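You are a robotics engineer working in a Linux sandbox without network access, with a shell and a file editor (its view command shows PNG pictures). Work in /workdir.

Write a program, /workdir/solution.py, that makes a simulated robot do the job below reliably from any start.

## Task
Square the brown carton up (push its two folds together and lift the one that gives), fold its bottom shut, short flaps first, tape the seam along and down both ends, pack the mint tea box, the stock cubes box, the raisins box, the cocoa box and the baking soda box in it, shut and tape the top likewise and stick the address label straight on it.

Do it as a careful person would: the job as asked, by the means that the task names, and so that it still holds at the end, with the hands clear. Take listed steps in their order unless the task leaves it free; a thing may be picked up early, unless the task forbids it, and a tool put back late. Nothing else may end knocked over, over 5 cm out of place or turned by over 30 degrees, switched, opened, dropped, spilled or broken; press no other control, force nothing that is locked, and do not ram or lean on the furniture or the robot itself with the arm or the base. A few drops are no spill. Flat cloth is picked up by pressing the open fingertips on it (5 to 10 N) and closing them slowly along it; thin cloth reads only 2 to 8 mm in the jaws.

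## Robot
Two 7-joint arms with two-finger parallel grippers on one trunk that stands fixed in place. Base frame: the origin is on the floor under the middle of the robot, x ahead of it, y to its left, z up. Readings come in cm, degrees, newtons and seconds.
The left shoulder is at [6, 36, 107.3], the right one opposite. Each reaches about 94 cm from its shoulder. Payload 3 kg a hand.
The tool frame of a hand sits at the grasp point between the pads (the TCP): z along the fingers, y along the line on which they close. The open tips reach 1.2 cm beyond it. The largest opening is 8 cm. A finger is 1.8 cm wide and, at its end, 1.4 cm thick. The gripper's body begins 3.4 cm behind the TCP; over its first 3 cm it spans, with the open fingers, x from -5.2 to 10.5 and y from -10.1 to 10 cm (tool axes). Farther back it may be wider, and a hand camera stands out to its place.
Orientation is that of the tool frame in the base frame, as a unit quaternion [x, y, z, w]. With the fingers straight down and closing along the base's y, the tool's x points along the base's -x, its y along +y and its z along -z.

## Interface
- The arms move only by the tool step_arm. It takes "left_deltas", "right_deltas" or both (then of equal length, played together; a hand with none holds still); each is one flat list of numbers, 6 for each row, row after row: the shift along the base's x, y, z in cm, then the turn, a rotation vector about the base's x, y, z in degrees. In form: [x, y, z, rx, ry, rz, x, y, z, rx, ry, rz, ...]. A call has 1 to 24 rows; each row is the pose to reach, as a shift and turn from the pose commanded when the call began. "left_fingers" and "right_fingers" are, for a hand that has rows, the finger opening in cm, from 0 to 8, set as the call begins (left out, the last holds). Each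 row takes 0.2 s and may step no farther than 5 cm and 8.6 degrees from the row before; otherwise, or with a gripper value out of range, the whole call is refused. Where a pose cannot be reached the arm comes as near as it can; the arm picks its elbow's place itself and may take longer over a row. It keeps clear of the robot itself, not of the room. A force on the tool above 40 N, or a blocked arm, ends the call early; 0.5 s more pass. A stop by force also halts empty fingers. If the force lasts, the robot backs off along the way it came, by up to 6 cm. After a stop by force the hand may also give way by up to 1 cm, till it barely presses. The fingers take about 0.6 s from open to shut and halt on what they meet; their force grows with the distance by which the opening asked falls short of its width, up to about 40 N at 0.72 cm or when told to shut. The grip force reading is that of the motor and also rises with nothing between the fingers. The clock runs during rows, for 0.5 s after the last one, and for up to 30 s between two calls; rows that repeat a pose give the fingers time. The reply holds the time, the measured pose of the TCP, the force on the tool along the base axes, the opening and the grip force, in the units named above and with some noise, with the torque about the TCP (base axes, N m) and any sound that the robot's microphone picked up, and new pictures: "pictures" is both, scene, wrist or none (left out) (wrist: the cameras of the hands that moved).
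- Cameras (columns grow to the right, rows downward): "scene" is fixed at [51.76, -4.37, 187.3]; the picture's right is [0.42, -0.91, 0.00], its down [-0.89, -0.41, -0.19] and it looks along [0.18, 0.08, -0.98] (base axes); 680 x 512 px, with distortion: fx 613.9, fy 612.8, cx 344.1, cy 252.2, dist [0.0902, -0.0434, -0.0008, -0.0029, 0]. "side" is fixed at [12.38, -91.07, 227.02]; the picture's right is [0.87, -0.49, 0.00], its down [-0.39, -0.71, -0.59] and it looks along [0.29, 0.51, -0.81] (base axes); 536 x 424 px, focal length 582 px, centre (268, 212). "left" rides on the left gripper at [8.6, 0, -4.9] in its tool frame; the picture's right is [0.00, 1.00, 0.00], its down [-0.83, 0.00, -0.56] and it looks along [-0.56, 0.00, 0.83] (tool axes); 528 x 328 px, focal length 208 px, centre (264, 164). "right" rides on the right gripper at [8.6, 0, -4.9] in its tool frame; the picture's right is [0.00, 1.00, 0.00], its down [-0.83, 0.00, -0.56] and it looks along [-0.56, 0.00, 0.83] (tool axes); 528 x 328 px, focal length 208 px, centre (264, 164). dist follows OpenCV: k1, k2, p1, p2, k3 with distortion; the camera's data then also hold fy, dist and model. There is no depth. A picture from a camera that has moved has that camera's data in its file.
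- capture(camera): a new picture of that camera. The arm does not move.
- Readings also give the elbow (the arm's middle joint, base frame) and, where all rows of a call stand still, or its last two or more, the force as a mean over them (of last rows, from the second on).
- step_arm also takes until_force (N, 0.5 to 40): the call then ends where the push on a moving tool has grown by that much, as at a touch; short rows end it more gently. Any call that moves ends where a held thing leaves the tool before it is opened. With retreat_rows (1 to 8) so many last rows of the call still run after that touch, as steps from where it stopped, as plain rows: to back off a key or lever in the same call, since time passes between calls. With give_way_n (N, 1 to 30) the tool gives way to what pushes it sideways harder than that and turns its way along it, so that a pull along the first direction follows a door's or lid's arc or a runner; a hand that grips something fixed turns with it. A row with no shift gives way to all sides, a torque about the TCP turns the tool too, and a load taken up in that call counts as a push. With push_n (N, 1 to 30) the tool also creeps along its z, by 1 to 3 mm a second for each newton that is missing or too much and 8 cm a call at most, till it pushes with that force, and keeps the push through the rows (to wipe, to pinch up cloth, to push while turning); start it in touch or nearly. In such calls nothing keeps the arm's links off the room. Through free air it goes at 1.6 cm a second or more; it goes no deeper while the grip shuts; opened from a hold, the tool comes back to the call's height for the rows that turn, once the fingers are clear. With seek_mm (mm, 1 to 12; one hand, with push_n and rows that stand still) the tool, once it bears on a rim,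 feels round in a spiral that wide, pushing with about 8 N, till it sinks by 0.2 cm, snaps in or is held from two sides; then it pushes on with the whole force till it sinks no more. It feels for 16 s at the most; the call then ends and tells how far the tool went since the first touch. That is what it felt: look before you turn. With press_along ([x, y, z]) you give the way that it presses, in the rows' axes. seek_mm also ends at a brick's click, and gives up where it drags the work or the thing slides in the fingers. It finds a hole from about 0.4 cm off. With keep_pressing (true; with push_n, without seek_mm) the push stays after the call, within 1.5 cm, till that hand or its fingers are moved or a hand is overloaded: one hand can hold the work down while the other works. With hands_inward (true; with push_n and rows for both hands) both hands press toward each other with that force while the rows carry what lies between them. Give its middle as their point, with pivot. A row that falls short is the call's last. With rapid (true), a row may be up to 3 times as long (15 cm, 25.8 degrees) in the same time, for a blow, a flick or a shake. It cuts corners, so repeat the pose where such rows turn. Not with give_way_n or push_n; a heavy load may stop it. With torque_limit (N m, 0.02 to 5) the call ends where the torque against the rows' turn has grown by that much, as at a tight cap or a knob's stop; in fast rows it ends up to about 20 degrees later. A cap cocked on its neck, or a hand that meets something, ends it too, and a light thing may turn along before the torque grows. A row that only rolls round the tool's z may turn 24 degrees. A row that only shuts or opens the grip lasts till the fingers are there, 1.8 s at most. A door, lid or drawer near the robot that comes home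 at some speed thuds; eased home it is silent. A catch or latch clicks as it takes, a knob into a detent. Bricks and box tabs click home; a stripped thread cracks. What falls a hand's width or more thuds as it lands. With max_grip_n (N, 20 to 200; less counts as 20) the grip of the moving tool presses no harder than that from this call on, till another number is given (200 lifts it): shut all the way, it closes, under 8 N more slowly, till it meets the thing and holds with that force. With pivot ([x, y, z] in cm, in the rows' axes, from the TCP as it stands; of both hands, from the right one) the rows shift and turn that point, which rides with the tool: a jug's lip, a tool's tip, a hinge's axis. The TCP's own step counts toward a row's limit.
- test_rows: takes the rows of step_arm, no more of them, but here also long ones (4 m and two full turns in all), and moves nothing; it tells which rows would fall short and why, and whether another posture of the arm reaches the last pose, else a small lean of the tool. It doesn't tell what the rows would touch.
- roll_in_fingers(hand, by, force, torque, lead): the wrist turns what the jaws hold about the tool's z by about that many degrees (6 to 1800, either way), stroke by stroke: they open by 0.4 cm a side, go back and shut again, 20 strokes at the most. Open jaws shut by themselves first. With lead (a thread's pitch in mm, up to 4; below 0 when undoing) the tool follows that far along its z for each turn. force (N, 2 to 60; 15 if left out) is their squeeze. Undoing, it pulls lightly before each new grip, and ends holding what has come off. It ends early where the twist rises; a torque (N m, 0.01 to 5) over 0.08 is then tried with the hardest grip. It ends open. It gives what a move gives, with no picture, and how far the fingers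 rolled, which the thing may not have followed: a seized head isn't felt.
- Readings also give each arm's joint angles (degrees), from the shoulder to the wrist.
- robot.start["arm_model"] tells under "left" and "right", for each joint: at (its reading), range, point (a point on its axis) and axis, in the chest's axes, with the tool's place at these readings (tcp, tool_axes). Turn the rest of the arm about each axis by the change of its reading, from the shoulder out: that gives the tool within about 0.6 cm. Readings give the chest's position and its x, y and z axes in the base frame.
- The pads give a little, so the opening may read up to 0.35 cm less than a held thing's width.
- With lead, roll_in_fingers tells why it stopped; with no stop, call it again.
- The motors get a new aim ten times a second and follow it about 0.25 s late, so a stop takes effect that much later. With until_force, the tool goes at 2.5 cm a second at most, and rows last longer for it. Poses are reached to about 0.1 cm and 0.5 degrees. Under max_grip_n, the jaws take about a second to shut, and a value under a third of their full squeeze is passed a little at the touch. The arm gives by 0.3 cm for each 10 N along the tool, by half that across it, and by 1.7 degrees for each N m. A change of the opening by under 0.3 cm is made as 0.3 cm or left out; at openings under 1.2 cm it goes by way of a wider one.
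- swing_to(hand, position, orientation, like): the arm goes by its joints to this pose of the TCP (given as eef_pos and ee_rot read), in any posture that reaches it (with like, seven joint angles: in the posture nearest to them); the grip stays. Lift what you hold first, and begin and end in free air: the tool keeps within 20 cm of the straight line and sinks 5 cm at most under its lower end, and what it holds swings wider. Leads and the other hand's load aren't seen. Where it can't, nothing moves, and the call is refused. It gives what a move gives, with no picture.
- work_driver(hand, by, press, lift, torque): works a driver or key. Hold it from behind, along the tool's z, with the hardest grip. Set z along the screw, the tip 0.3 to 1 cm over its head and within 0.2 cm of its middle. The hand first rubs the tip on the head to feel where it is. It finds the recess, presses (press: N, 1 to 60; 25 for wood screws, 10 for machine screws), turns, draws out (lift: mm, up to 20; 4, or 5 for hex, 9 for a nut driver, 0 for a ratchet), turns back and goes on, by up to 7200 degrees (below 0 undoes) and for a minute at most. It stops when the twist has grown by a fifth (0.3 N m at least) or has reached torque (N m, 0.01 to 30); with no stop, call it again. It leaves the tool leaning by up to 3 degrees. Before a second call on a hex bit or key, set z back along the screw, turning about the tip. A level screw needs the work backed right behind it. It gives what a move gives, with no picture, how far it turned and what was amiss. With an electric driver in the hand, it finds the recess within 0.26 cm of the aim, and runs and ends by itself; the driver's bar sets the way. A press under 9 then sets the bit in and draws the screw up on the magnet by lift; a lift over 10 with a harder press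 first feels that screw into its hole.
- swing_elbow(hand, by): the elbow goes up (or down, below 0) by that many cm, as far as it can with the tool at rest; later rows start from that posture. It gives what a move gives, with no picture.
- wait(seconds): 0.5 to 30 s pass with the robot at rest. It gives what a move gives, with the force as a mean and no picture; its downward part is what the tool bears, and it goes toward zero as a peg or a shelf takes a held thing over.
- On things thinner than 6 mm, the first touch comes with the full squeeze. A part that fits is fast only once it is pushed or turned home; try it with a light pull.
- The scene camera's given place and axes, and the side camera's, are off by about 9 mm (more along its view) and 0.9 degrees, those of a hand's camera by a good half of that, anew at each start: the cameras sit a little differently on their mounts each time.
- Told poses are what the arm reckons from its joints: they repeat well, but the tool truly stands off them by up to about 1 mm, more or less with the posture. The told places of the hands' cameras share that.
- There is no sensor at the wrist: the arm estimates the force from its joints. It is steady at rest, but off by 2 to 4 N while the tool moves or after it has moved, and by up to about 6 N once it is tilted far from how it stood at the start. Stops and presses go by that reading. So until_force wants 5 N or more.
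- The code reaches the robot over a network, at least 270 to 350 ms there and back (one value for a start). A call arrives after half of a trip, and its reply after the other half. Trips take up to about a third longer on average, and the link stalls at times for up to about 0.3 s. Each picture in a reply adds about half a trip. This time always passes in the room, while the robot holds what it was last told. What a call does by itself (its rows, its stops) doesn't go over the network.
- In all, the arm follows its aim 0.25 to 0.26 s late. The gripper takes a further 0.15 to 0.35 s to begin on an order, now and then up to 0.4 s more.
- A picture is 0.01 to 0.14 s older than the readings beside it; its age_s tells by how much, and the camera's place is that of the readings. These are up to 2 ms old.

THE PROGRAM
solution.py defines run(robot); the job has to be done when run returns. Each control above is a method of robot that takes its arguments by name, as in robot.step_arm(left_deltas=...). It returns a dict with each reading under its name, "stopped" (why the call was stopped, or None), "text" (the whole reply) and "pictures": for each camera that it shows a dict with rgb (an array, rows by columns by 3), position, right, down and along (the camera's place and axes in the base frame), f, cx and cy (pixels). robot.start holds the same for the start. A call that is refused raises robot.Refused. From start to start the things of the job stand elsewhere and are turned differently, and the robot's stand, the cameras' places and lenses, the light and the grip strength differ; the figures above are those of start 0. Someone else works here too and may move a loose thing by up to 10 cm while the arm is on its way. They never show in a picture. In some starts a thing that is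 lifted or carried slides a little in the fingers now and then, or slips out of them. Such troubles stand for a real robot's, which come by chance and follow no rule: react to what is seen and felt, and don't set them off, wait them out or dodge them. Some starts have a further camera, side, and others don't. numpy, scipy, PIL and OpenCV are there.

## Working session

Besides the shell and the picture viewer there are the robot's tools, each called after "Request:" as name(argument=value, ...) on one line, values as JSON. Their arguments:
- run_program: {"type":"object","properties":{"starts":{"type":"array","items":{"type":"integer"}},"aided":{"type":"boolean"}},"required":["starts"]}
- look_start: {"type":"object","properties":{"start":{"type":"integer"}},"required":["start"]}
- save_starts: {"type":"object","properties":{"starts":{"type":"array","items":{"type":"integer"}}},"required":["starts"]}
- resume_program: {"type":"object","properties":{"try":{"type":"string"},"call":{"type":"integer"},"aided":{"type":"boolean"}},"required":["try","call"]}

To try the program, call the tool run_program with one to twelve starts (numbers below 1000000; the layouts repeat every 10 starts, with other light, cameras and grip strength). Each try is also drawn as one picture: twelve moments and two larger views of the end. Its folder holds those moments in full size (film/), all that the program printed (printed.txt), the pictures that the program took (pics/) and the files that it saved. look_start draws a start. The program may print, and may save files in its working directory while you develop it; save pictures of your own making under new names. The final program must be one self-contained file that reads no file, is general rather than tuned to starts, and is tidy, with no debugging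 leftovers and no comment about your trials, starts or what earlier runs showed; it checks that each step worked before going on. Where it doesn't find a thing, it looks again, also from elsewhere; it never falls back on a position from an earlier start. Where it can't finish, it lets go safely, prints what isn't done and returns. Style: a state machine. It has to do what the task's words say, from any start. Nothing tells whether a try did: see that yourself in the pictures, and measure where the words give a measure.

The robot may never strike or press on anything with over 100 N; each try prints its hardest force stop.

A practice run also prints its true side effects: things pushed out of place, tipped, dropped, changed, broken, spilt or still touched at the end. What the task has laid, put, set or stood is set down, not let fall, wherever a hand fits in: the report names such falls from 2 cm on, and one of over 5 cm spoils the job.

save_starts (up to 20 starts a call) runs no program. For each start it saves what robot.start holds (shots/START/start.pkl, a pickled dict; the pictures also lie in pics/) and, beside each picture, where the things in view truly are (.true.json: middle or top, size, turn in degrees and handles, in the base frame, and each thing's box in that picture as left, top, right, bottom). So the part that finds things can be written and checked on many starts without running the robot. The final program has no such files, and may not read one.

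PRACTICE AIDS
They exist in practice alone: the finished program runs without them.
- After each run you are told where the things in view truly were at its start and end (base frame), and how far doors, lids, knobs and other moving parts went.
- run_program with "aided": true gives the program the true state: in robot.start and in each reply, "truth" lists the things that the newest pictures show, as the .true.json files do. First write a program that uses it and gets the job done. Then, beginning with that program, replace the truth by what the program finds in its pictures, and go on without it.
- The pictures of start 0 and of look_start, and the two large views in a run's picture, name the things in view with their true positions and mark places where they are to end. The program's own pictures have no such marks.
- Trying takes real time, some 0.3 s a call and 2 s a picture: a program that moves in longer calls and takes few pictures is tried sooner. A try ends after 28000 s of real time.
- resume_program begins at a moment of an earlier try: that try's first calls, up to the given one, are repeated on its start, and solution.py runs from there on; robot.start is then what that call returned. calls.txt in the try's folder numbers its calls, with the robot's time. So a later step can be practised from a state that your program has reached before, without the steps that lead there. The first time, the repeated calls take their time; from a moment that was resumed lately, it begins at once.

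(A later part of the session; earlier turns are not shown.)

View /workdir/v/a.png

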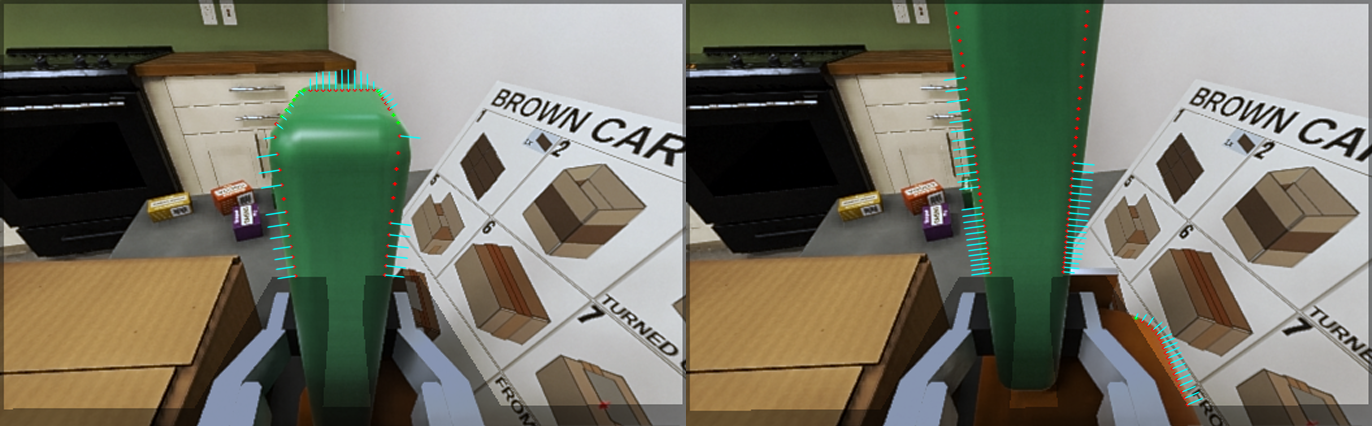

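```bash
cd /workdir; wc -l src/*.py; cat src/a_head.py src/b_shapes.py
```

```text
   99 src/a_head.py
  138 src/b_shapes.py
  238 src/c_arms.py
  254 src/d_vision.py
  802 src/e_job.py
 1531 total
"""Makes up a carton, packs it, tapes it and labels it with a two-armed robot.

Lengths are in cm, angles in degrees and forces in N; poses are 4 x 4 matrices in the base frame.
The file holds, in this order: geometry, the shapes of the things, the arms, vision, and the job as a state machine.
"""
import collections
import itertools
import re

import cv2
import numpy as np
from scipy.optimize import nnls
from scipy.spatial.transform import Rotation

# ---------------------------------------------------------------------------------------------------------- geometry

X, Y, Z = np.eye(3)


def unit(v):
    return np.asarray(v, float) / np.linalg.norm(v)


def turn(axis, degrees):
    return cv2.Rodrigues(unit(axis) * np.radians(degrees))[0]


def rotvec(R):
    return np.degrees(Rotation.from_matrix(R).as_rotvec())


def axes(z, x):
    """The rotation with this z axis and with its x axis as near to x as can be."""
    z = unit(z)
    x = unit(x - np.dot(x, z) * z)
    return np.column_stack([x, np.cross(z, x), z])


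def pose(p=(0, 0, 0), R=np.eye(3)):
    T = np.eye(4)
    T[:3, :3], T[:3, 3] = R, p
    return T


def level(x, y, yaw, z):
    return pose((x, y, z), turn(Z, yaw))


def yaw_of(T):
    return np.degrees(np.arctan2(T[1, 0], T[0, 0]))


def apply(T, points):
    return np.asarray(points, float) @ T[:3, :3].T + T[:3, 3]


def shifted(T, by):
    return pose(T[:3, 3] + by, T[:3, :3])


def gap(A, B):
    """The distance and the angle between two poses."""
    return np.linalg.norm(B[:3, 3] - A[:3, 3]), np.linalg.norm(rotvec(B[:3, :3] @ A[:3, :3].T))


def blend(A, B, share):
    swing = cv2.Rodrigues(np.radians(share * rotvec(B[:3, :3] @ A[:3, :3].T)))[0]
    return pose(A[:3, 3] + share * (B[:3, 3] - A[:3, 3]), swing @ A[:3, :3])


def sin(degrees):
    return np.sin(np.radians(degrees))


def cos(degrees):
    return np.cos(np.radians(degrees))


def wrap(angle, period=360):
    return (angle + period / 2) % period - period / 2


def block(xs, ys, zs):
    return np.array(list(itertools.product(xs, ys, zs)), float)


def distance(a, b):
    """The distance between two convex solids, each given by its corners; 0 where they overlap."""
    middle, weight = a.mean(axis=0), 300.0
    sums = weight * np.repeat(np.eye(2), [len(a), len(b)], axis=1)
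    return nnls(np.vstack([np.vstack([a - middle, middle - b]).T, sums]), [0, 0, 0, weight, weight], maxiter=2000)[1]


def clearance(solids, others):
    return min((distance(a, b) for a in solids for b in others), default=np.inf)


DOWN = axes(-Z, -X)

# ------------------------------------------------------------------------------------------------------------ shapes
# A shape is a list of convex parts, each given by its corners and its tint.

TABLE = 74.0
LONG, WIDE, HIGH, FLAP, CARD = 22.0, 15.0, 10.1, 7.6, 0.35
LONG_HINGE, SHORT_HINGE = HIGH / 2, HIGH / 2 - 0.3
TOP = LONG_HINGE + CARD / 2
BOTTOM_UP, UPRIGHT = TABLE + LONG_HINGE + FLAP, TABLE + TOP
BOXES = {"mint tea": (7.0, 5.5, 4.0), "stock cubes": (7.2, 4.8, 2.6), "raisins": (6.8, 4.6, 3.2),
         "cocoa": (7.0, 5.0, 4.0), "baking soda": (6.6, 4.6, 3.0)}
HUES = {"mint tea": 134, "stock cubes": 49, "raisins": -77, "cocoa": 17, "baking soda": -138,
        "card": 35, "roll": 28, "handle": 139}
GUN_HEIGHT, ROLL, ROLL_RADIUS = 76.9, np.array([13.0, 2.6, 0]), 5.45
ROLLER, ROLLER_RADIUS = np.array([23.5, -3.3, 0]), 1.25
LABEL_HEIGHT, LABEL_LONG, LABEL_WIDE = 81.5, 11.4, 7.6
LYING = axes(-X, -Y)
TIP, FINGER = 1.25, 1.45


class Thing:
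    """Something on the table. Its numbers begin with x, y and yaw; turns are the yaws to try when it is searched for."""
    turns = range(-45, 46, 5)

    def __init__(self, name, numbers, height):
        self.name, self.numbers, self.height = name, np.array(numbers, float), height
        self.spread = np.array([2.0, 2.0, 8.0])

    def pose(self, numbers=None):
        return level(*(self.numbers if numbers is None else numbers)[:3], self.height)

    def shape(self, numbers=None):
        numbers = self.numbers if numbers is None else numbers
        return placed(self.pose(numbers), self.parts(numbers))

    def solids(self, numbers=None):
        return solids_of(self.shape(numbers))


class Carton(Thing):
    """x runs along the seam and z through the tube. After the yaw come the angle at a corner and those of the four
    flaps at the z end: long, short, long, short from -y on. Without a height it lies on a long wall."""

    def __init__(self, numbers, height=None):
        super().__init__("carton", numbers, height)
        self.spread = np.array([3.0, 3.0, 5.0, 0.1, 0.1, 0.1, 0.1, 0.1])

    def pose(self, numbers=None):
        x, y, yaw, corner = (self.numbers if numbers is None else numbers)[:4]
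        if self.height:
            return level(x, y, yaw, self.height)
        return pose((x, y, TABLE + CARD + WIDE / 2 * sin(corner)), turn(Z, yaw) @ LYING)

    def parts(self, numbers):
        side = WIDE * np.array([cos(numbers[3]), sin(numbers[3]), 0])
        corners = np.array([0 * X, LONG * X, LONG * X + side, side]) - (LONG * X + side) / 2
        parts = []
        for k, (length, hinge) in enumerate(2 * [(LONG, LONG_HINGE), (WIDE, SHORT_HINGE)]):
            along = unit(corners[(k + 1) % 4] - corners[k])
            inward = np.cross(Z, along)
            middle = corners[k] + along * length / 2 - inward * CARD / 2
            parts.append(middle + centred(length, CARD, 2 * hinge) @ [along, inward, Z])
            for up, angle in ((Z, numbers[4 + k]), (-Z, 90 if self.height == UPRIGHT else 0)):
                frame = [along, inward * cos(angle) - up * sin(angle), up * cos(angle) + inward * sin(angle)]
                parts.append(middle + up * hinge + (centred(length - 0.6, CARD, FLAP) + Z * FLAP / 2) @ frame)
        return [(part, "card") for part in parts]


class Box(Thing):
    turns = range(0, 180, 12)

    def __init__(self, name, numbers):
        self.size = np.array(BOXES[name])
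        super().__init__(name, numbers, TABLE + self.size[2] / 2)

    def parts(self, _):
        return [(centred(*self.size), self.name)]


class Gun(Thing):
    """The tape gun round the middle of its handle, x toward the roller."""

    def __init__(self, numbers):
        super().__init__("tape gun", numbers, GUN_HEIGHT)

    def parts(self, _=None):
        rim = [ROLL + ROLL_RADIUS * np.array([cos(a), sin(a), 0]) + z * Z for a in range(0, 360, 12) for z in (-2.4, 2.4)]
        return [(np.array(rim), "roll"), (block((-5.9, 6.9), (-0.9, 0.9), (-1.6, 1.5)), "handle")]

    def solids(self, numbers=None):
        head = block((17, 24.8), (-4.6, 2), (-2.9, 2.9))
        return super().solids(numbers) + [apply(self.pose(numbers), head)]


class Label(Thing):
    """The label on its feeder, x along it and away from the end that stands out."""

    def __init__(self, numbers, height=LABEL_HEIGHT):
        super().__init__("label", numbers, height)

    def parts(self, _=None):
        return [(block((-LABEL_LONG / 2, LABEL_LONG / 2), (-LABEL_WIDE / 2, LABEL_WIDE / 2), (0,)), "white")]

    def solids(self, numbers=None):
        return [apply(self.pose(numbers), block((-3.3, 8.5), (-6, 6), (-7.5, 0)))]


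def placed(T, shape):
    return [(apply(T, corners), tint) for corners, tint in shape]


def centred(*size):
    return block(*[(-side / 2, side / 2) for side in size])


def hand_solids(opening):
    """The fingers, the body, the block on its back, the camera and the wrist, in the tool frame."""
    fingers = [np.vstack([block((-0.95, 0.95), (s * opening / 2, s * (opening / 2 + FINGER)), (TIP,)),
                          block((-1.1, 1.1), (s * opening / 2, s * (opening / 2 + 2.7)), (-3.4,))]) for s in (-1, 1)]
    body = np.vstack([block((-2.0, 2.0), (-10.2, 10.2), (-3.4,)), block((-3.0, 3.0), (-10.2, 10.2), (-11.0,))])
    return fingers + [body, block((-5.2, -2.6), (-1.7, 1.7), (-4.5, -8.3)),
                      block((7.9, 10.7), (-1.5, 1.5), (-4.8, -8.2)), block((-5, 5), (-5, 5), (-12, -26))]


def solids_of(shape):
    return [corners for corners, _ in shape]


def hand_at(opening, *poses):
    """The room that a hand takes up at a pose, or on a straight way through several."""
    return [np.vstack([apply(T, solid) for T in poses]) for solid in hand_solids(opening)]


def tip_on(R, point, normal, opening=0.0, finger=0):
    """The pose at which the fingertips, or the one on this side of the tool's y, touch a plane at a point."""
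    facing = np.clip(5 * R.T @ normal, -1, 1)
    middle, half = (finger * (opening + FINGER) / 2, FINGER / 2) if finger else (0, opening / 2 + FINGER)
    return pose(point - R @ [-0.95 * facing[0], middle - half * facing[1], TIP], R)
```

```bash
cd /workdir; cat src/c_arms.py
```

```text
# -------------------------------------------------------------------------------------------------------------- arms

HANDS = ("left", "right")
SIDES = {"left": 1, "right": -1}
CAMERA = pose([8.6, 0, -4.9], axes([-0.5636, 0, 0.826], Y))
POSTURES = [[0, 15, 0, 110, 0, 35, roll] for roll in (-45, 60, -150)]


class Trouble(Exception):
    """A step did not work out."""


def expect(condition, complaint):
    if not condition:
        raise Trouble(complaint)


def view_pose(target, azimuth, elevation, away):
    """The hand's pose from which its camera looks at the target."""
    out = turn(Z, azimuth) @ turn(Y, -elevation) @ X
    return pose(target + away * out, axes(-out, np.cross(out, Z))) @ np.linalg.inv(CAMERA)


class Kinematics:
    """One arm's forward and inverse kinematics, from the robot's own description."""

    def __init__(self, model, chest):
        self.zero = np.radians(model["at"])
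        self.low, self.high = (np.radians(model["range"]) + np.radians([3, -3])).T
        self.rolls = np.array(model["range"][6]) + (8, -8)
        self.low[[3, 6]], self.high[[1, 6]] = (np.radians(36), -np.inf), (np.radians(88), np.inf)
        self.points = apply(chest, model["point"])
        self.axes = np.array([unit(chest[:3, :3] @ axis) for axis in model["axis"]])
        self.tool = chest @ pose(model["tcp"], axes(model["tool_axes"][2], np.array(model["tool_axes"][0])))

    def chain(self, q):
        R, p = np.eye(3), np.zeros(3)
        points, directions = np.empty((7, 3)), np.empty((7, 3))
        for k in range(7):
            points[k], directions[k] = R @ self.points[k] + p, R @ self.axes[k]
            R = R @ cv2.Rodrigues(self.axes[k] * (q[k] - self.zero[k]))[0]
            p = points[k] - R @ self.points[k]
        return pose(p, R) @ self.tool, points, directions

    def solve(self, T, seed):
        """Joint angles near the seed that reach T, or None."""
        q = np.radians(seed)
        for _ in range(40):
            q = np.clip(q, self.low, self.high)
            now, points, directions = self.chain(q)
            error = np.r_[(T[:3, 3] - now[:3, 3]) / 30, cv2.Rodrigues(T[:3, :3] @ now[:3, :3].T)[0][:, 0]]
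            if np.linalg.norm(error) < 2e-3:
                return np.degrees(q) if self.rolls[0] < np.degrees(q[6]) < self.rolls[1] else None
            J = np.vstack([np.cross(directions, now[:3, 3] - points).T / 30, directions.T])
            for _ in range(2):
                step = J.T @ np.linalg.solve(J @ J.T + 1e-3 * np.eye(6), error)
                J[:, ((q <= self.low) & (step < 0)) | ((q >= self.high) & (step > 0))] = 0
            q = q + step * min(1, 0.4 / max(np.abs(step).max(), 1e-9))
        return None

    def follow(self, way, q):
        """The joint angles after a way through these poses, or None."""
        for T in way:
            before, q = q, self.solve(T, q)
            if q is None or np.abs(q - before).max() > 70:
                return None
        return q

    def posture(self, T):
        return next((q for q in (self.solve(T, seed) for seed in POSTURES) if q is not None), None)


class Arms:
    """Moves both arms by absolute poses and keeps their last readings."""

    def __init__(self, robot):
        self.robot, self.reply = robot, robot.start
        chest = pose(self.reply["chest position"], np.array(self.reply["chest axes"]).T)
        self.kinematics = {hand: Kinematics(self.reply["arm_model"][hand], chest) for hand in HANDS}
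        self.aim = {hand: self.at(hand) for hand in HANDS}
        self.load = {hand: [] for hand in HANDS}
        self.sounds = []

    def read(self, hand, what):
        return np.array(self.reply[f"{hand}_{what}"], float)

    def at(self, hand):
        return pose(self.read(hand, "eef_pos"), Rotation.from_quat(self.read(hand, "ee_rot")).as_matrix())

    def reaches(self, hand, *poses):
        return all(self.kinematics[hand].posture(T) is not None for T in poses)

    def first_reached(self, hand, poses):
        """The first of the poses that the hand reaches with room to spare."""
        T = next((T for T in poses if self.reaches(hand, T, shifted(T, HOVER * Z + X))), None)
        expect(T is not None, f"the {hand} arm does not reach that far")
        return T

    def solids(self, forearms):
        solids = []
        for hand in HANDS:
            solids += hand_at(float(self.read(hand, "opening")), self.at(hand))
            if forearms:
                joint = block((-7, 7), (-7, 7), (-5, 5))
                solids.append(np.vstack([joint + self.read(hand, "elbow"), joint + apply(self.at(hand), -22 * Z)]))
        return solids

    def call(self, control, **arguments):
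        """Runs a control and returns why it ended early, if it did."""
        try:
            self.reply = getattr(self.robot, control)(**arguments)
        except self.robot.Refused as refusal:
            return f"refused: {refusal}"
        self.sounds += re.findall(r"\w+", " ".join(re.findall(r"heard:(.*)", self.reply["text"])))
        return self.reply["stopped"] or ("out of reach" if "out of reach" in self.reply["text"] else None)

    def wait(self, seconds):
        self.call("wait", seconds=seconds)

    def lift_elbow(self, hand):
        self.move({hand: self.aim[hand]})
        if self.call("swing_elbow", hand=hand, by=25):
            self.aim[hand] = self.at(hand)

    def rows(self, ways, step, degrees):
        """The hands' ways cut into short steps, each hand reaching its n-th pose when the other does."""
        ways = {hand: [self.aim[hand], *np.reshape(way, (-1, 4, 4))] for hand, way in ways.items()}
        rows = []
        for k in range(max(map(len, ways.values())) - 1):
            legs = {hand: (way[min(k, len(way) - 1)], way[min(k + 1, len(way) - 1)]) for hand, way in ways.items()}
            count = int(np.ceil(max(np.max(np.divide(gap(*leg), (step, degrees))) for leg in legs.values()) - 1e-3))
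            rows += [{hand: blend(*leg, (n + 1) / count) for hand, leg in legs.items()} for n in range(count)]
        return rows or [{hand: way[-1] for hand, way in ways.items()}]

    def apart(self, ways):
        """Whether the hands and their loads keep clear of each other on these ways."""
        return all(clearance(*(self.room(hand, row.get(hand, self.aim[hand])) for hand in HANDS)) > 1
                   for row in self.rows(ways, step=5, degrees=15))

    def clears(self, hand, way, obstacles):
        """Whether the hand and its load keep clear of the obstacles from the first pose of this way to the last."""
        return all(clearance(self.room(hand, blend(A, B, share)), obstacles) > 1.2
                   for A, B in zip(way, way[1:]) for share in (0, 1 / 3, 2 / 3, 1))

    def room(self, hand, T):
        return [apply(T, solid) for solid in hand_solids(float(self.read(hand, "opening"))) + self.load[hand]]

    def attempt(self, ways, step=4.5, degrees=8.0, hold=0, opening=None, **options):
        """Takes the hands through their poses and holds the last; returns why that ended early, if it did."""
        rows = self.rows(ways, step, degrees)
        rows += rows[-1:] * hold
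        for first in range(0, len(rows), 24):
            part = rows[first:first + 24]
            for hand, aim in ((hand, self.aim[hand]) for hand in ways):
                options[f"{hand}_deltas"] = [float(number) for row in part for number in (
                    *(row[hand][:3, 3] - aim[:3, 3]), *rotvec(row[hand][:3, :3] @ aim[:3, :3].T))]
                if opening is not None:
                    options[f"{hand}_fingers"] = float(opening[hand] if isinstance(opening, dict) else opening)
            stop = self.call("step_arm", **options)
            self.aim.update({hand: self.at(hand) for hand in HANDS} if stop else part[-1])
            if stop:
                return stop
        return None

    def move(self, ways, **options):
        stop = self.attempt(ways, **options)
        expect(not stop, f"a move ended early: {stop}")

    def touch(self, hand, goal, step, force):
        """Goes straight toward the goal until the push on the hand grows by this force; returns whether it did."""
        start = self.aim[hand]
        stop = self.attempt({hand: goal}, step=step, until_force=force)
        expect(not stop or "as was asked" in stop, f"a move ended early: {stop}")
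        if stop:
            way, gone = (T[:3, 3] - start[:3, 3] for T in (goal, self.at(hand)))
            self.aim[hand] = blend(start, goal, gone @ way / (way @ way))
        return bool(stop)

    def shift(self, hands, by, **options):
        self.move({hand: shifted(self.aim[hand], by) for hand in hands}, **options)

    def grip(self, hand, opening):
        """Sets the fingers and returns the opening at which they end."""
        self.move({hand: self.aim[hand]}, opening=opening, hold=3)
        return float(self.read(hand, "opening"))

    def raised(self, hand, T, floor):
        lowest = np.vstack(self.room(hand, T))[:, 2].min()
        return shifted(T, Z * max(floor - lowest, 0))

    def route(self, hand, goal, floor, like):
        """A way to the goal that stays above the floor's height and that the arm can follow, or None."""
        start = self.aim[hand]
        tilt = np.cross(start[:3, 2], goal[:3, 2]) + 1e-9 * X
        lean = np.degrees(np.arctan2(np.linalg.norm(tilt), start[:3, 2] @ goal[:3, 2]))
        roll = rotvec((turn(tilt, lean) @ start[:3, :3]).T @ goal[:3, :3])[2]
        for by in (roll, roll - 360 * np.sign(roll)):
            shares = np.linspace(0, 1, 2 + int(max(np.hypot(by, lean) / 23, gap(start, goal)[0] / 13)))
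            way = [self.raised(hand, pose(blend(start, goal, s)[:3, 3], turn(tilt, s * lean) @ start[:3, :3] @ turn(Z, s * by)), floor)
                   for s in shares] + [goal]
            end = self.kinematics[hand].follow(way, self.read(hand, "joint angles"))
            if end is not None and (like is None or np.abs(end - like)[4:].max() < 100):
                return way
        return None

    def travel(self, goals, floor, opening=None, like=None, **options):
        """Takes hands up over the floor's height, across and down to their goals: together, or else one at a time."""
        like = {hand: None for hand in goals} | (like or {})
        for hand in HANDS:
            if np.max(np.divide(gap(self.aim[hand], self.at(hand)), (0.35, 2))) > 1:
                self.aim[hand] = self.at(hand)
        ways = {hand: self.route(hand, goal, floor, like[hand]) for hand, goal in goals.items()}
        if all(ways.values()) and self.apart(ways) and self.follow(ways, opening=opening, **options):
            return
        up = {hand: self.raised(hand, self.aim[hand], floor) for hand in HANDS}
        self.follow({hand: [T, shifted(T, SIDES[hand] * Y * max(32 - SIDES[hand] * T[1, 3], 0))] for hand, T in up.items()}, **options)
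        for hand, goal in goals.items():
            way = self.route(hand, goal, floor, like[hand])
            if not (way and self.follow({hand: way}, opening=opening, **options)):
                self.follow({hand: self.raised(hand, self.aim[hand], floor + 5)}, opening=opening, **options)
                self.swing(hand, self.raised(hand, shifted(goal, SIDES[hand] * Y * 8), floor + 5), like[hand])
                self.move({hand: [self.raised(hand, goal, floor), goal]}, **options)

    def follow(self, ways, **options):
        """Whether the hands got through their ways; only the arms' own limits may keep them from it."""
        stop = self.attempt(ways, **options)
        expect(not stop or re.search("reach|near", stop), f"a move ended early: {stop}")
        return not stop

    def swing(self, hand, goal, like):
        like = self.kinematics[hand].posture(goal) if like is None else like
        expect(like is not None, f"the {hand} arm does not reach that far")
        stop = self.call("swing_to", hand=hand, position=goal[:3, 3].tolist(), like=[float(angle) for angle in like],
                         orientation=Rotation.from_matrix(goal[:3, :3]).as_quat().tolist())
        self.aim[hand] = self.at(hand) if stop else goal
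        expect(not stop, f"a swing ended early: {stop}")
```

```bash
cd /workdir; cat src/d_vision.py
```

```text
# ------------------------------------------------------------------------------------------------------------ vision

LENS_SPREADS = {"scene": [0.6, 0.6, 1.2, 0.8, 0.8, 0.8, 0.003], "left": [0.03, 0.4, 0.8, 0.6, 0.6, 0.6, 0.001]}
LENS_SPREADS["right"] = LENS_SPREADS["left"]
LIKELY, SURE = 0.4, 0.65


def balanced(rgb):
    """The picture with its colour cast taken out."""
    pixels = rgb[::4, ::4].reshape(-1, 3).astype(np.float32)
    pixels = pixels[(pixels.min(axis=1) > 35) & (pixels.max(axis=1) < 235)]
    casts, grey = np.log(pixels / pixels[:, 1:2]), np.zeros(3)
    for window in (0.3, 0.2, 0.15, 0.1):
        near = casts[np.abs(casts - grey).max(axis=1) < window]
        grey = np.median(near, axis=0) if len(near) > 50 else grey
    return rgb / np.exp(grey - grey.mean()).astype(np.float32)


def sample(image, pixels):
    at = np.asarray(pixels, np.float32).reshape(-1, pixels.shape[-2], 2) - 0.5
    values = cv2.remap(image, at[..., 0], at[..., 1], cv2.INTER_LINEAR, borderMode=cv2.BORDER_REPLICATE)
    return values.reshape(*pixels.shape[:-1], *image.shape[2:])


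class View:
    """A picture and its camera. lens is that camera's error (shift, turn, zoom), shared by all its views."""

    def __init__(self, picture, lens, robot_solids):
        self.rgb = balanced(np.asarray(picture["rgb"]))
        self.lens, self.robot_solids = lens, robot_solids
        self.told = pose(picture["position"], axes(picture["along"], np.array(picture["right"])))
        self.focal = np.array([picture["f"], picture.get("fy", picture["f"])], float)
        self.centre = np.array([picture["cx"], picture["cy"]], float)
        self.dist = np.array(picture.get("dist", np.zeros(5)), float)
        self.size = np.array(self.rgb.shape[1::-1])
        red, green, blue = np.moveaxis(self.rgb, 2, 0)
        self.light = self.rgb.mean(axis=2)
        self.chroma = (red - (green + blue) / 2 + 0.866j * (green - blue)) / (self.light + 20)
        self.tints = {}

    def local(self, points, lens=None):
        lens = self.lens if lens is None else lens
        return ((points - self.told[:3, 3]) @ self.told[:3, :3] - lens[:3]) @ cv2.Rodrigues(np.radians(lens[3:6]))[0]

    def project(self, points, lens=None):
        p = self.local(np.asarray(points, float), lens)
        x, y = np.moveaxis(p[..., :2] / np.maximum(p[..., 2:], 0.5), -1, 0)
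        k1, k2, p1, p2, k3 = self.dist
        r2 = np.minimum(x * x + y * y, 1.0)
        radial = 1 + r2 * (k1 + r2 * (k2 + r2 * k3))
        bent = [x * radial + 2 * p1 * x * y + p2 * (r2 + 2 * x * x), y * radial + 2 * p2 * x * y + p1 * (r2 + 2 * y * y)]
        return np.stack(bent, axis=-1) * self.focal * (1 + (self.lens if lens is None else lens)[6]) + self.centre

    def paint(self, solids):
        mask = np.zeros(self.rgb.shape[:2], np.float32)
        for corners in solids:
            if self.local(corners)[:, 2].max() > 4:
                hull = cv2.convexHull(np.clip(self.project(corners) - 0.5, -4000, 4000).astype(np.float32))
                cv2.fillConvexPoly(mask, np.round(hull * 16).astype(np.int32), 1.0, shift=4)
        return mask

    def open_pixels(self):
        """1 where the robot does not stand in the way."""
        mask = 1 - cv2.dilate(self.paint(self.robot_solids), np.ones((13, 13)))
        mask[:3], mask[-3:], mask[:, :3], mask[:, -3:] = 0, 0, 0, 0
        return mask

    def tint(self, name):
        """How much each pixel looks like the named thing, from 0 to about 0.6."""
        if name not in self.tints:
            if name == "white":
                score = np.moveaxis(self.rgb, 2, 0).min(axis=0) / 300
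            else:
                turned = self.chroma * np.exp(-1j * np.radians(HUES[name]))
                score = np.clip(turned.real - 1.5 * np.abs(turned.imag), 0, 0.6)
            self.tints[name] = score.astype(np.float32)
        return self.tints[name]

    def outline(self, shape, spacing=5.0):
        """Points on the shape's visible outline: two corners and a share between them, the normal and the part."""
        found, first = [np.zeros((0, 6))], 0
        for index, (corners, _) in enumerate(shape):
            if self.local(corners)[:, 2].min() > 1:
                at = self.project(corners)
                hull = cv2.convexHull(at.astype(np.float32), returnPoints=False)[:, 0]
                for a, b in zip(hull, np.roll(hull, -1)):
                    edge = at[b] - at[a]
                    count = min(int(np.hypot(*edge) / spacing + 0.6), 80)
                    if count:
                        row = np.array([first + a, first + b, 0, *unit([edge[1], -edge[0]]), index])
                        found.append(row + np.outer((np.arange(count) + 0.5) / count, np.eye(6)[2]))
            first += len(corners)
        found = np.vstack(found)
        if not len(found):
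            return found
        at = self.project(along_edges(np.vstack(solids_of(shape)), found))
        covered = sample(self.paint(solids_of(shape)), at[:, None] + found[:, None, 3:5] * [[1.5], [3.0]])
        return found[(covered.max(axis=1) < 0.5) & (sample(self.open_pixels(), at) > 0.5)]

    def edges(self, shape, reach):
        """The outline's points, where the picture has its edge within reach pixels of each, and whether it has one."""
        points = self.outline(shape)
        if not len(points):
            return points, np.zeros((0, 2)), np.zeros(0, bool)
        at, normal = self.project(along_edges(np.vstack(solids_of(shape)), points)), points[:, 3:5]
        steps = np.arange(-reach - 2, reach + 2.1, 0.5)
        lines = at[:, None] + steps[:, None] * normal[:, None]
        tints = np.array([tint for _, tint in shape])[points[:, 5].astype(int)]
        profile = np.zeros(lines.shape[:2])
        for name in set(tints):
            rows = tints == name
            beside = normal[rows, None, ::-1] * [1.3, -1.3]
            profile[rows] = sum(sample(self.tint(name), lines[rows] + k * beside) for k in (-1, 0, 1)) / 3
        sums = np.cumsum(np.pad(profile, ((0, 0), (1, 0))), axis=1)
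        inside, outside = (sums[:, 4:-5] - sums[:, :-9]) / 4, (sums[:, 9:] - sums[:, 5:-4]) / 4
        drop = inside - outside
        best = np.argmax(drop * np.exp(-0.5 * (steps[4:-4] / reach) ** 2), axis=1)
        near = np.clip(best[:, None] + np.arange(-3, 4), 0, drop.shape[1] - 1)
        weights = np.take_along_axis(drop, near, axis=1)
        weights = np.maximum(weights - 0.6 * weights.max(axis=1, keepdims=True), 1e-9)
        offset = (steps[4:-4][near] * weights).sum(axis=1) / weights.sum(axis=1)
        rows = np.arange(len(points))
        clear = (drop[rows, best] > 0.1) & (outside[rows, best] < 0.7 * inside[rows, best])
        return points, at + offset[:, None] * normal, clear


def along_edges(corners, points):
    a, b = corners[points[:, 0].astype(int)], corners[points[:, 1].astype(int)]
    return a + points[:, 2:3] * (b - a)


def fit(shape, guess, spread, views, lenses=None, reaches=(14, 14, 9, 9, 6, 4, 3, 3)):
    """Moves shape(numbers) onto its edges in the views, and with it the given lenses.

    Returns the numbers and the share of the visible outline that lies on an edge.
    """
    count, spread = len(guess), np.concatenate([spread] + [LENS_SPREADS[camera] for camera in lenses or {}])
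    lenses = list((lenses or {}).values())
    expected = np.concatenate([guess, *lenses]).astype(float)
    state = expected.copy()
    slots = [next((count + 7 * k for k, lens in enumerate(lenses) if lens is view.lens), None) for view in views]

    def misses(numbers, seen):
        corners = np.vstack(solids_of(shape(numbers[:count])))
        return np.concatenate([
            ((view.project(along_edges(corners, points[clear]), slot and numbers[slot:slot + 7]) - edge[clear])
             * points[clear, 3:5]).sum(axis=1) for view, slot, (points, edge, clear) in zip(views, slots, seen)])

    for reach in reaches:
        seen = [view.edges(shape(state[:count]), reach) for view in views]
        miss = misses(state, seen)
        if len(miss) < 12:
            return np.array(guess, float), 0.0
        slopes = np.column_stack([(misses(state + 1e-3 * step, seen) - miss) / 1e-3 for step in np.diag(spread)])
        step = np.zeros(len(state))
        for scale in np.linspace(reach / 2, reach / 5, 4):
            weights = 0.3 / (1 + ((miss + slopes @ step) / scale) ** 2) ** 2
            step = -np.linalg.solve(slopes.T @ (slopes * weights[:, None]) + np.eye(len(state)),
                                    slopes.T @ (weights * miss) + (state - expected) / spread)
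        state += step * spread
        for k, lens in enumerate(lenses):
            lens[:] = state[count + 7 * k:count + 7 * k + 7]
    middle = np.vstack(solids_of(shape(state[:count]))).mean(axis=0)
    allowed = np.repeat([max(1.5, 0.25 * view.focal[0] / np.linalg.norm(view.local(middle))) for view in views],
                        [clear.sum() for _, _, clear in seen])
    return state[:count], np.sum(np.abs(miss + slopes @ step) < allowed) / sum(len(points) for points, _, _ in seen)


def search(view, shape, guess, radius, turns, keep=3):
    """The likeliest places for shape(x, y, yaw, ...) within radius of the guess, turned from it by one of turns."""
    cell, around = 0.5, np.array(guess[:2])
    corners = np.vstack(solids_of(shape(guess)))
    height = corners[:, 2].mean()
    eye = apply(view.told, view.lens[:3])
    half, shifts = int((np.abs(corners[:, :2] - around).max() * 1.5 + 3) / cell), int(radius / cell)
    ticks = np.arange(-half - shifts, half + shifts + 1) * cell
    grid = np.stack(np.broadcast_arrays(around[0] + ticks, around[1] + ticks[:, None], height), axis=-1)
    pixels = view.project(grid)
    seen = sample(view.open_pixels(), pixels) * (view.local(grid)[..., 2] > 1)
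    maps = {tint: ((sample(view.tint(tint), pixels) - 0.15) * seen).astype(np.float32) for _, tint in shape(guess)}
    scores = []
    for by in turns:
        masks = {tint: np.zeros((2 * half + 1,) * 2, np.float32) for tint in maps}
        for part, tint in shape([*around, guess[2] + by, *guess[3:]]):
            cast = eye + (part - eye) * (eye[2] - height) / np.maximum(eye[2] - part[:, 2:], 3)
            cv2.fillConvexPoly(masks[tint], cv2.convexHull(np.round((cast[:, :2] - around) / cell + half).astype(np.int32)), 1)
        whole = np.max(list(masks.values()), axis=0)
        rings = {tint: cv2.dilate(mask, np.ones((7, 7))) * (1 - whole) for tint, mask in masks.items()}
        scores.append(sum(cv2.matchTemplate(maps[tint], masks[tint] / max(masks[tint].sum(), 1) - rings[tint] / max(rings[tint].sum(), 1),
                                            cv2.TM_CCORR) for tint in maps) / len(maps))
    scores, places = np.array(scores), []
    for _ in range(keep):
        k, row, column = np.unravel_index(np.argmax(scores), scores.shape)
        if scores[k, row, column] > 0.08:
            places.append((np.array([*(around + (np.array([column, row]) - shifts) * cell), guess[2] + turns[k], *guess[3:]]),
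                           scores[k, row, column]))
        scores[:, max(row - 8, 0):row + 9, max(column - 8, 0):column + 9] = 0
    return places


def centre_on_fingers(views):
    """Sets a hand camera's sideways error by the middle between its open fingers' black pads."""
    view, pads = views[0], apply(np.linalg.inv(CAMERA), [0.5, 0, 0.3])
    column, row = view.project(apply(view.told, pads))
    light = np.max([cv2.GaussianBlur(other.light, (0, 0), 1) for other in views], axis=0)
    darkest, middle = light[int(row) - 25:int(row) + 25].min(axis=0), int(column)
    limit = (darkest.min() + np.median(darkest[middle - 50:middle + 50])) / 2
    inner = [middle + 0.5 + side * (50 + np.argmax(darkest[middle + 50 * side::side] < limit)) for side in (-1, 1)]
    if 5.5 < (inner[1] - inner[0]) * pads[2] / view.focal[0] < 9:
        view.lens[0] += (column - np.mean(inner)) * view.local(apply(view.told, pads))[2] / view.focal[0]


def locate(thing, views, radius, taken):
    """Finds the thing where it was thought to be or else within radius of there, but not in the room that is taken."""
    numbers, support = fit(thing.shape, thing.numbers, thing.spread, views)
    for view in views:
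        if support > SURE:
            break
        for place, _ in search(view, thing.shape, thing.numbers, radius, thing.turns):
            if clearance([np.array([[*place[:2], TABLE + 0.5]])], taken) > 1:
                found = fit(thing.shape, place, thing.spread, views)
                numbers, support = max((numbers, support), found, key=lambda fitted: fitted[1])
    if support > LIKELY:
        thing.numbers = numbers
    return support > LIKELY


def bare_places(carton, views):
    """How many places along the seam and down the ends are seen without tape, which is redder than the card beside it."""
    places = [((x, 0, TOP), Z) for x in range(-10, 11, 2)]
    places += [((end * END, 0, TOP - depth), end * X) for end in (-1, 1) for depth in (1.5, 3.7)]
    bare = 0
    for point, normal in places:
        across, contrasts = apply(carton.pose(), point + np.outer((-1, 0, 1, -5, -4, 4, 5), Y)), []
        for view in views:
            pixels = view.project(across)
            if unit(view.told[:3, 3] - across[1]) @ carton.pose()[:3, :3] @ normal > 0.3 and sample(view.open_pixels(), pixels).min() > 0.5:
                red, _, blue = np.log(sample(view.rgb, pixels) + 8).T
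                contrasts.append(np.median((red - blue)[:3]) - np.median((red - blue)[3:]))
        bare += max(contrasts, default=1) < 0.18
    return bare


def front_edge(view, things):
    """The x of the table's front edge: the line across which the colour changes most."""
    xs = np.arange(42, 64, 0.25)
    pixels = view.project(np.stack(np.broadcast_arrays(xs, np.arange(-50, 40.0)[:, None], TABLE), axis=-1))
    bare = view.open_pixels() * (1 - cv2.dilate(view.paint([solid for thing in things for solid in thing.solids()]), np.ones((7, 7))))
    colours, seen = np.log(sample(view.rgb, pixels) + 10), sample(bare, pixels) > 0.5
    changes, usable = colours[:, 4:] - colours[:, :-4], seen[:, 4:] & seen[:, :-4]
    strength = [np.median(np.linalg.norm(cv2.blur(changes[usable[:, k], k], (1, 5)), axis=1)) if usable[:, k].sum() > 10 else 0
                for k in range(len(xs) - 4)]
    return xs[2 + int(np.argmax(strength))]
```

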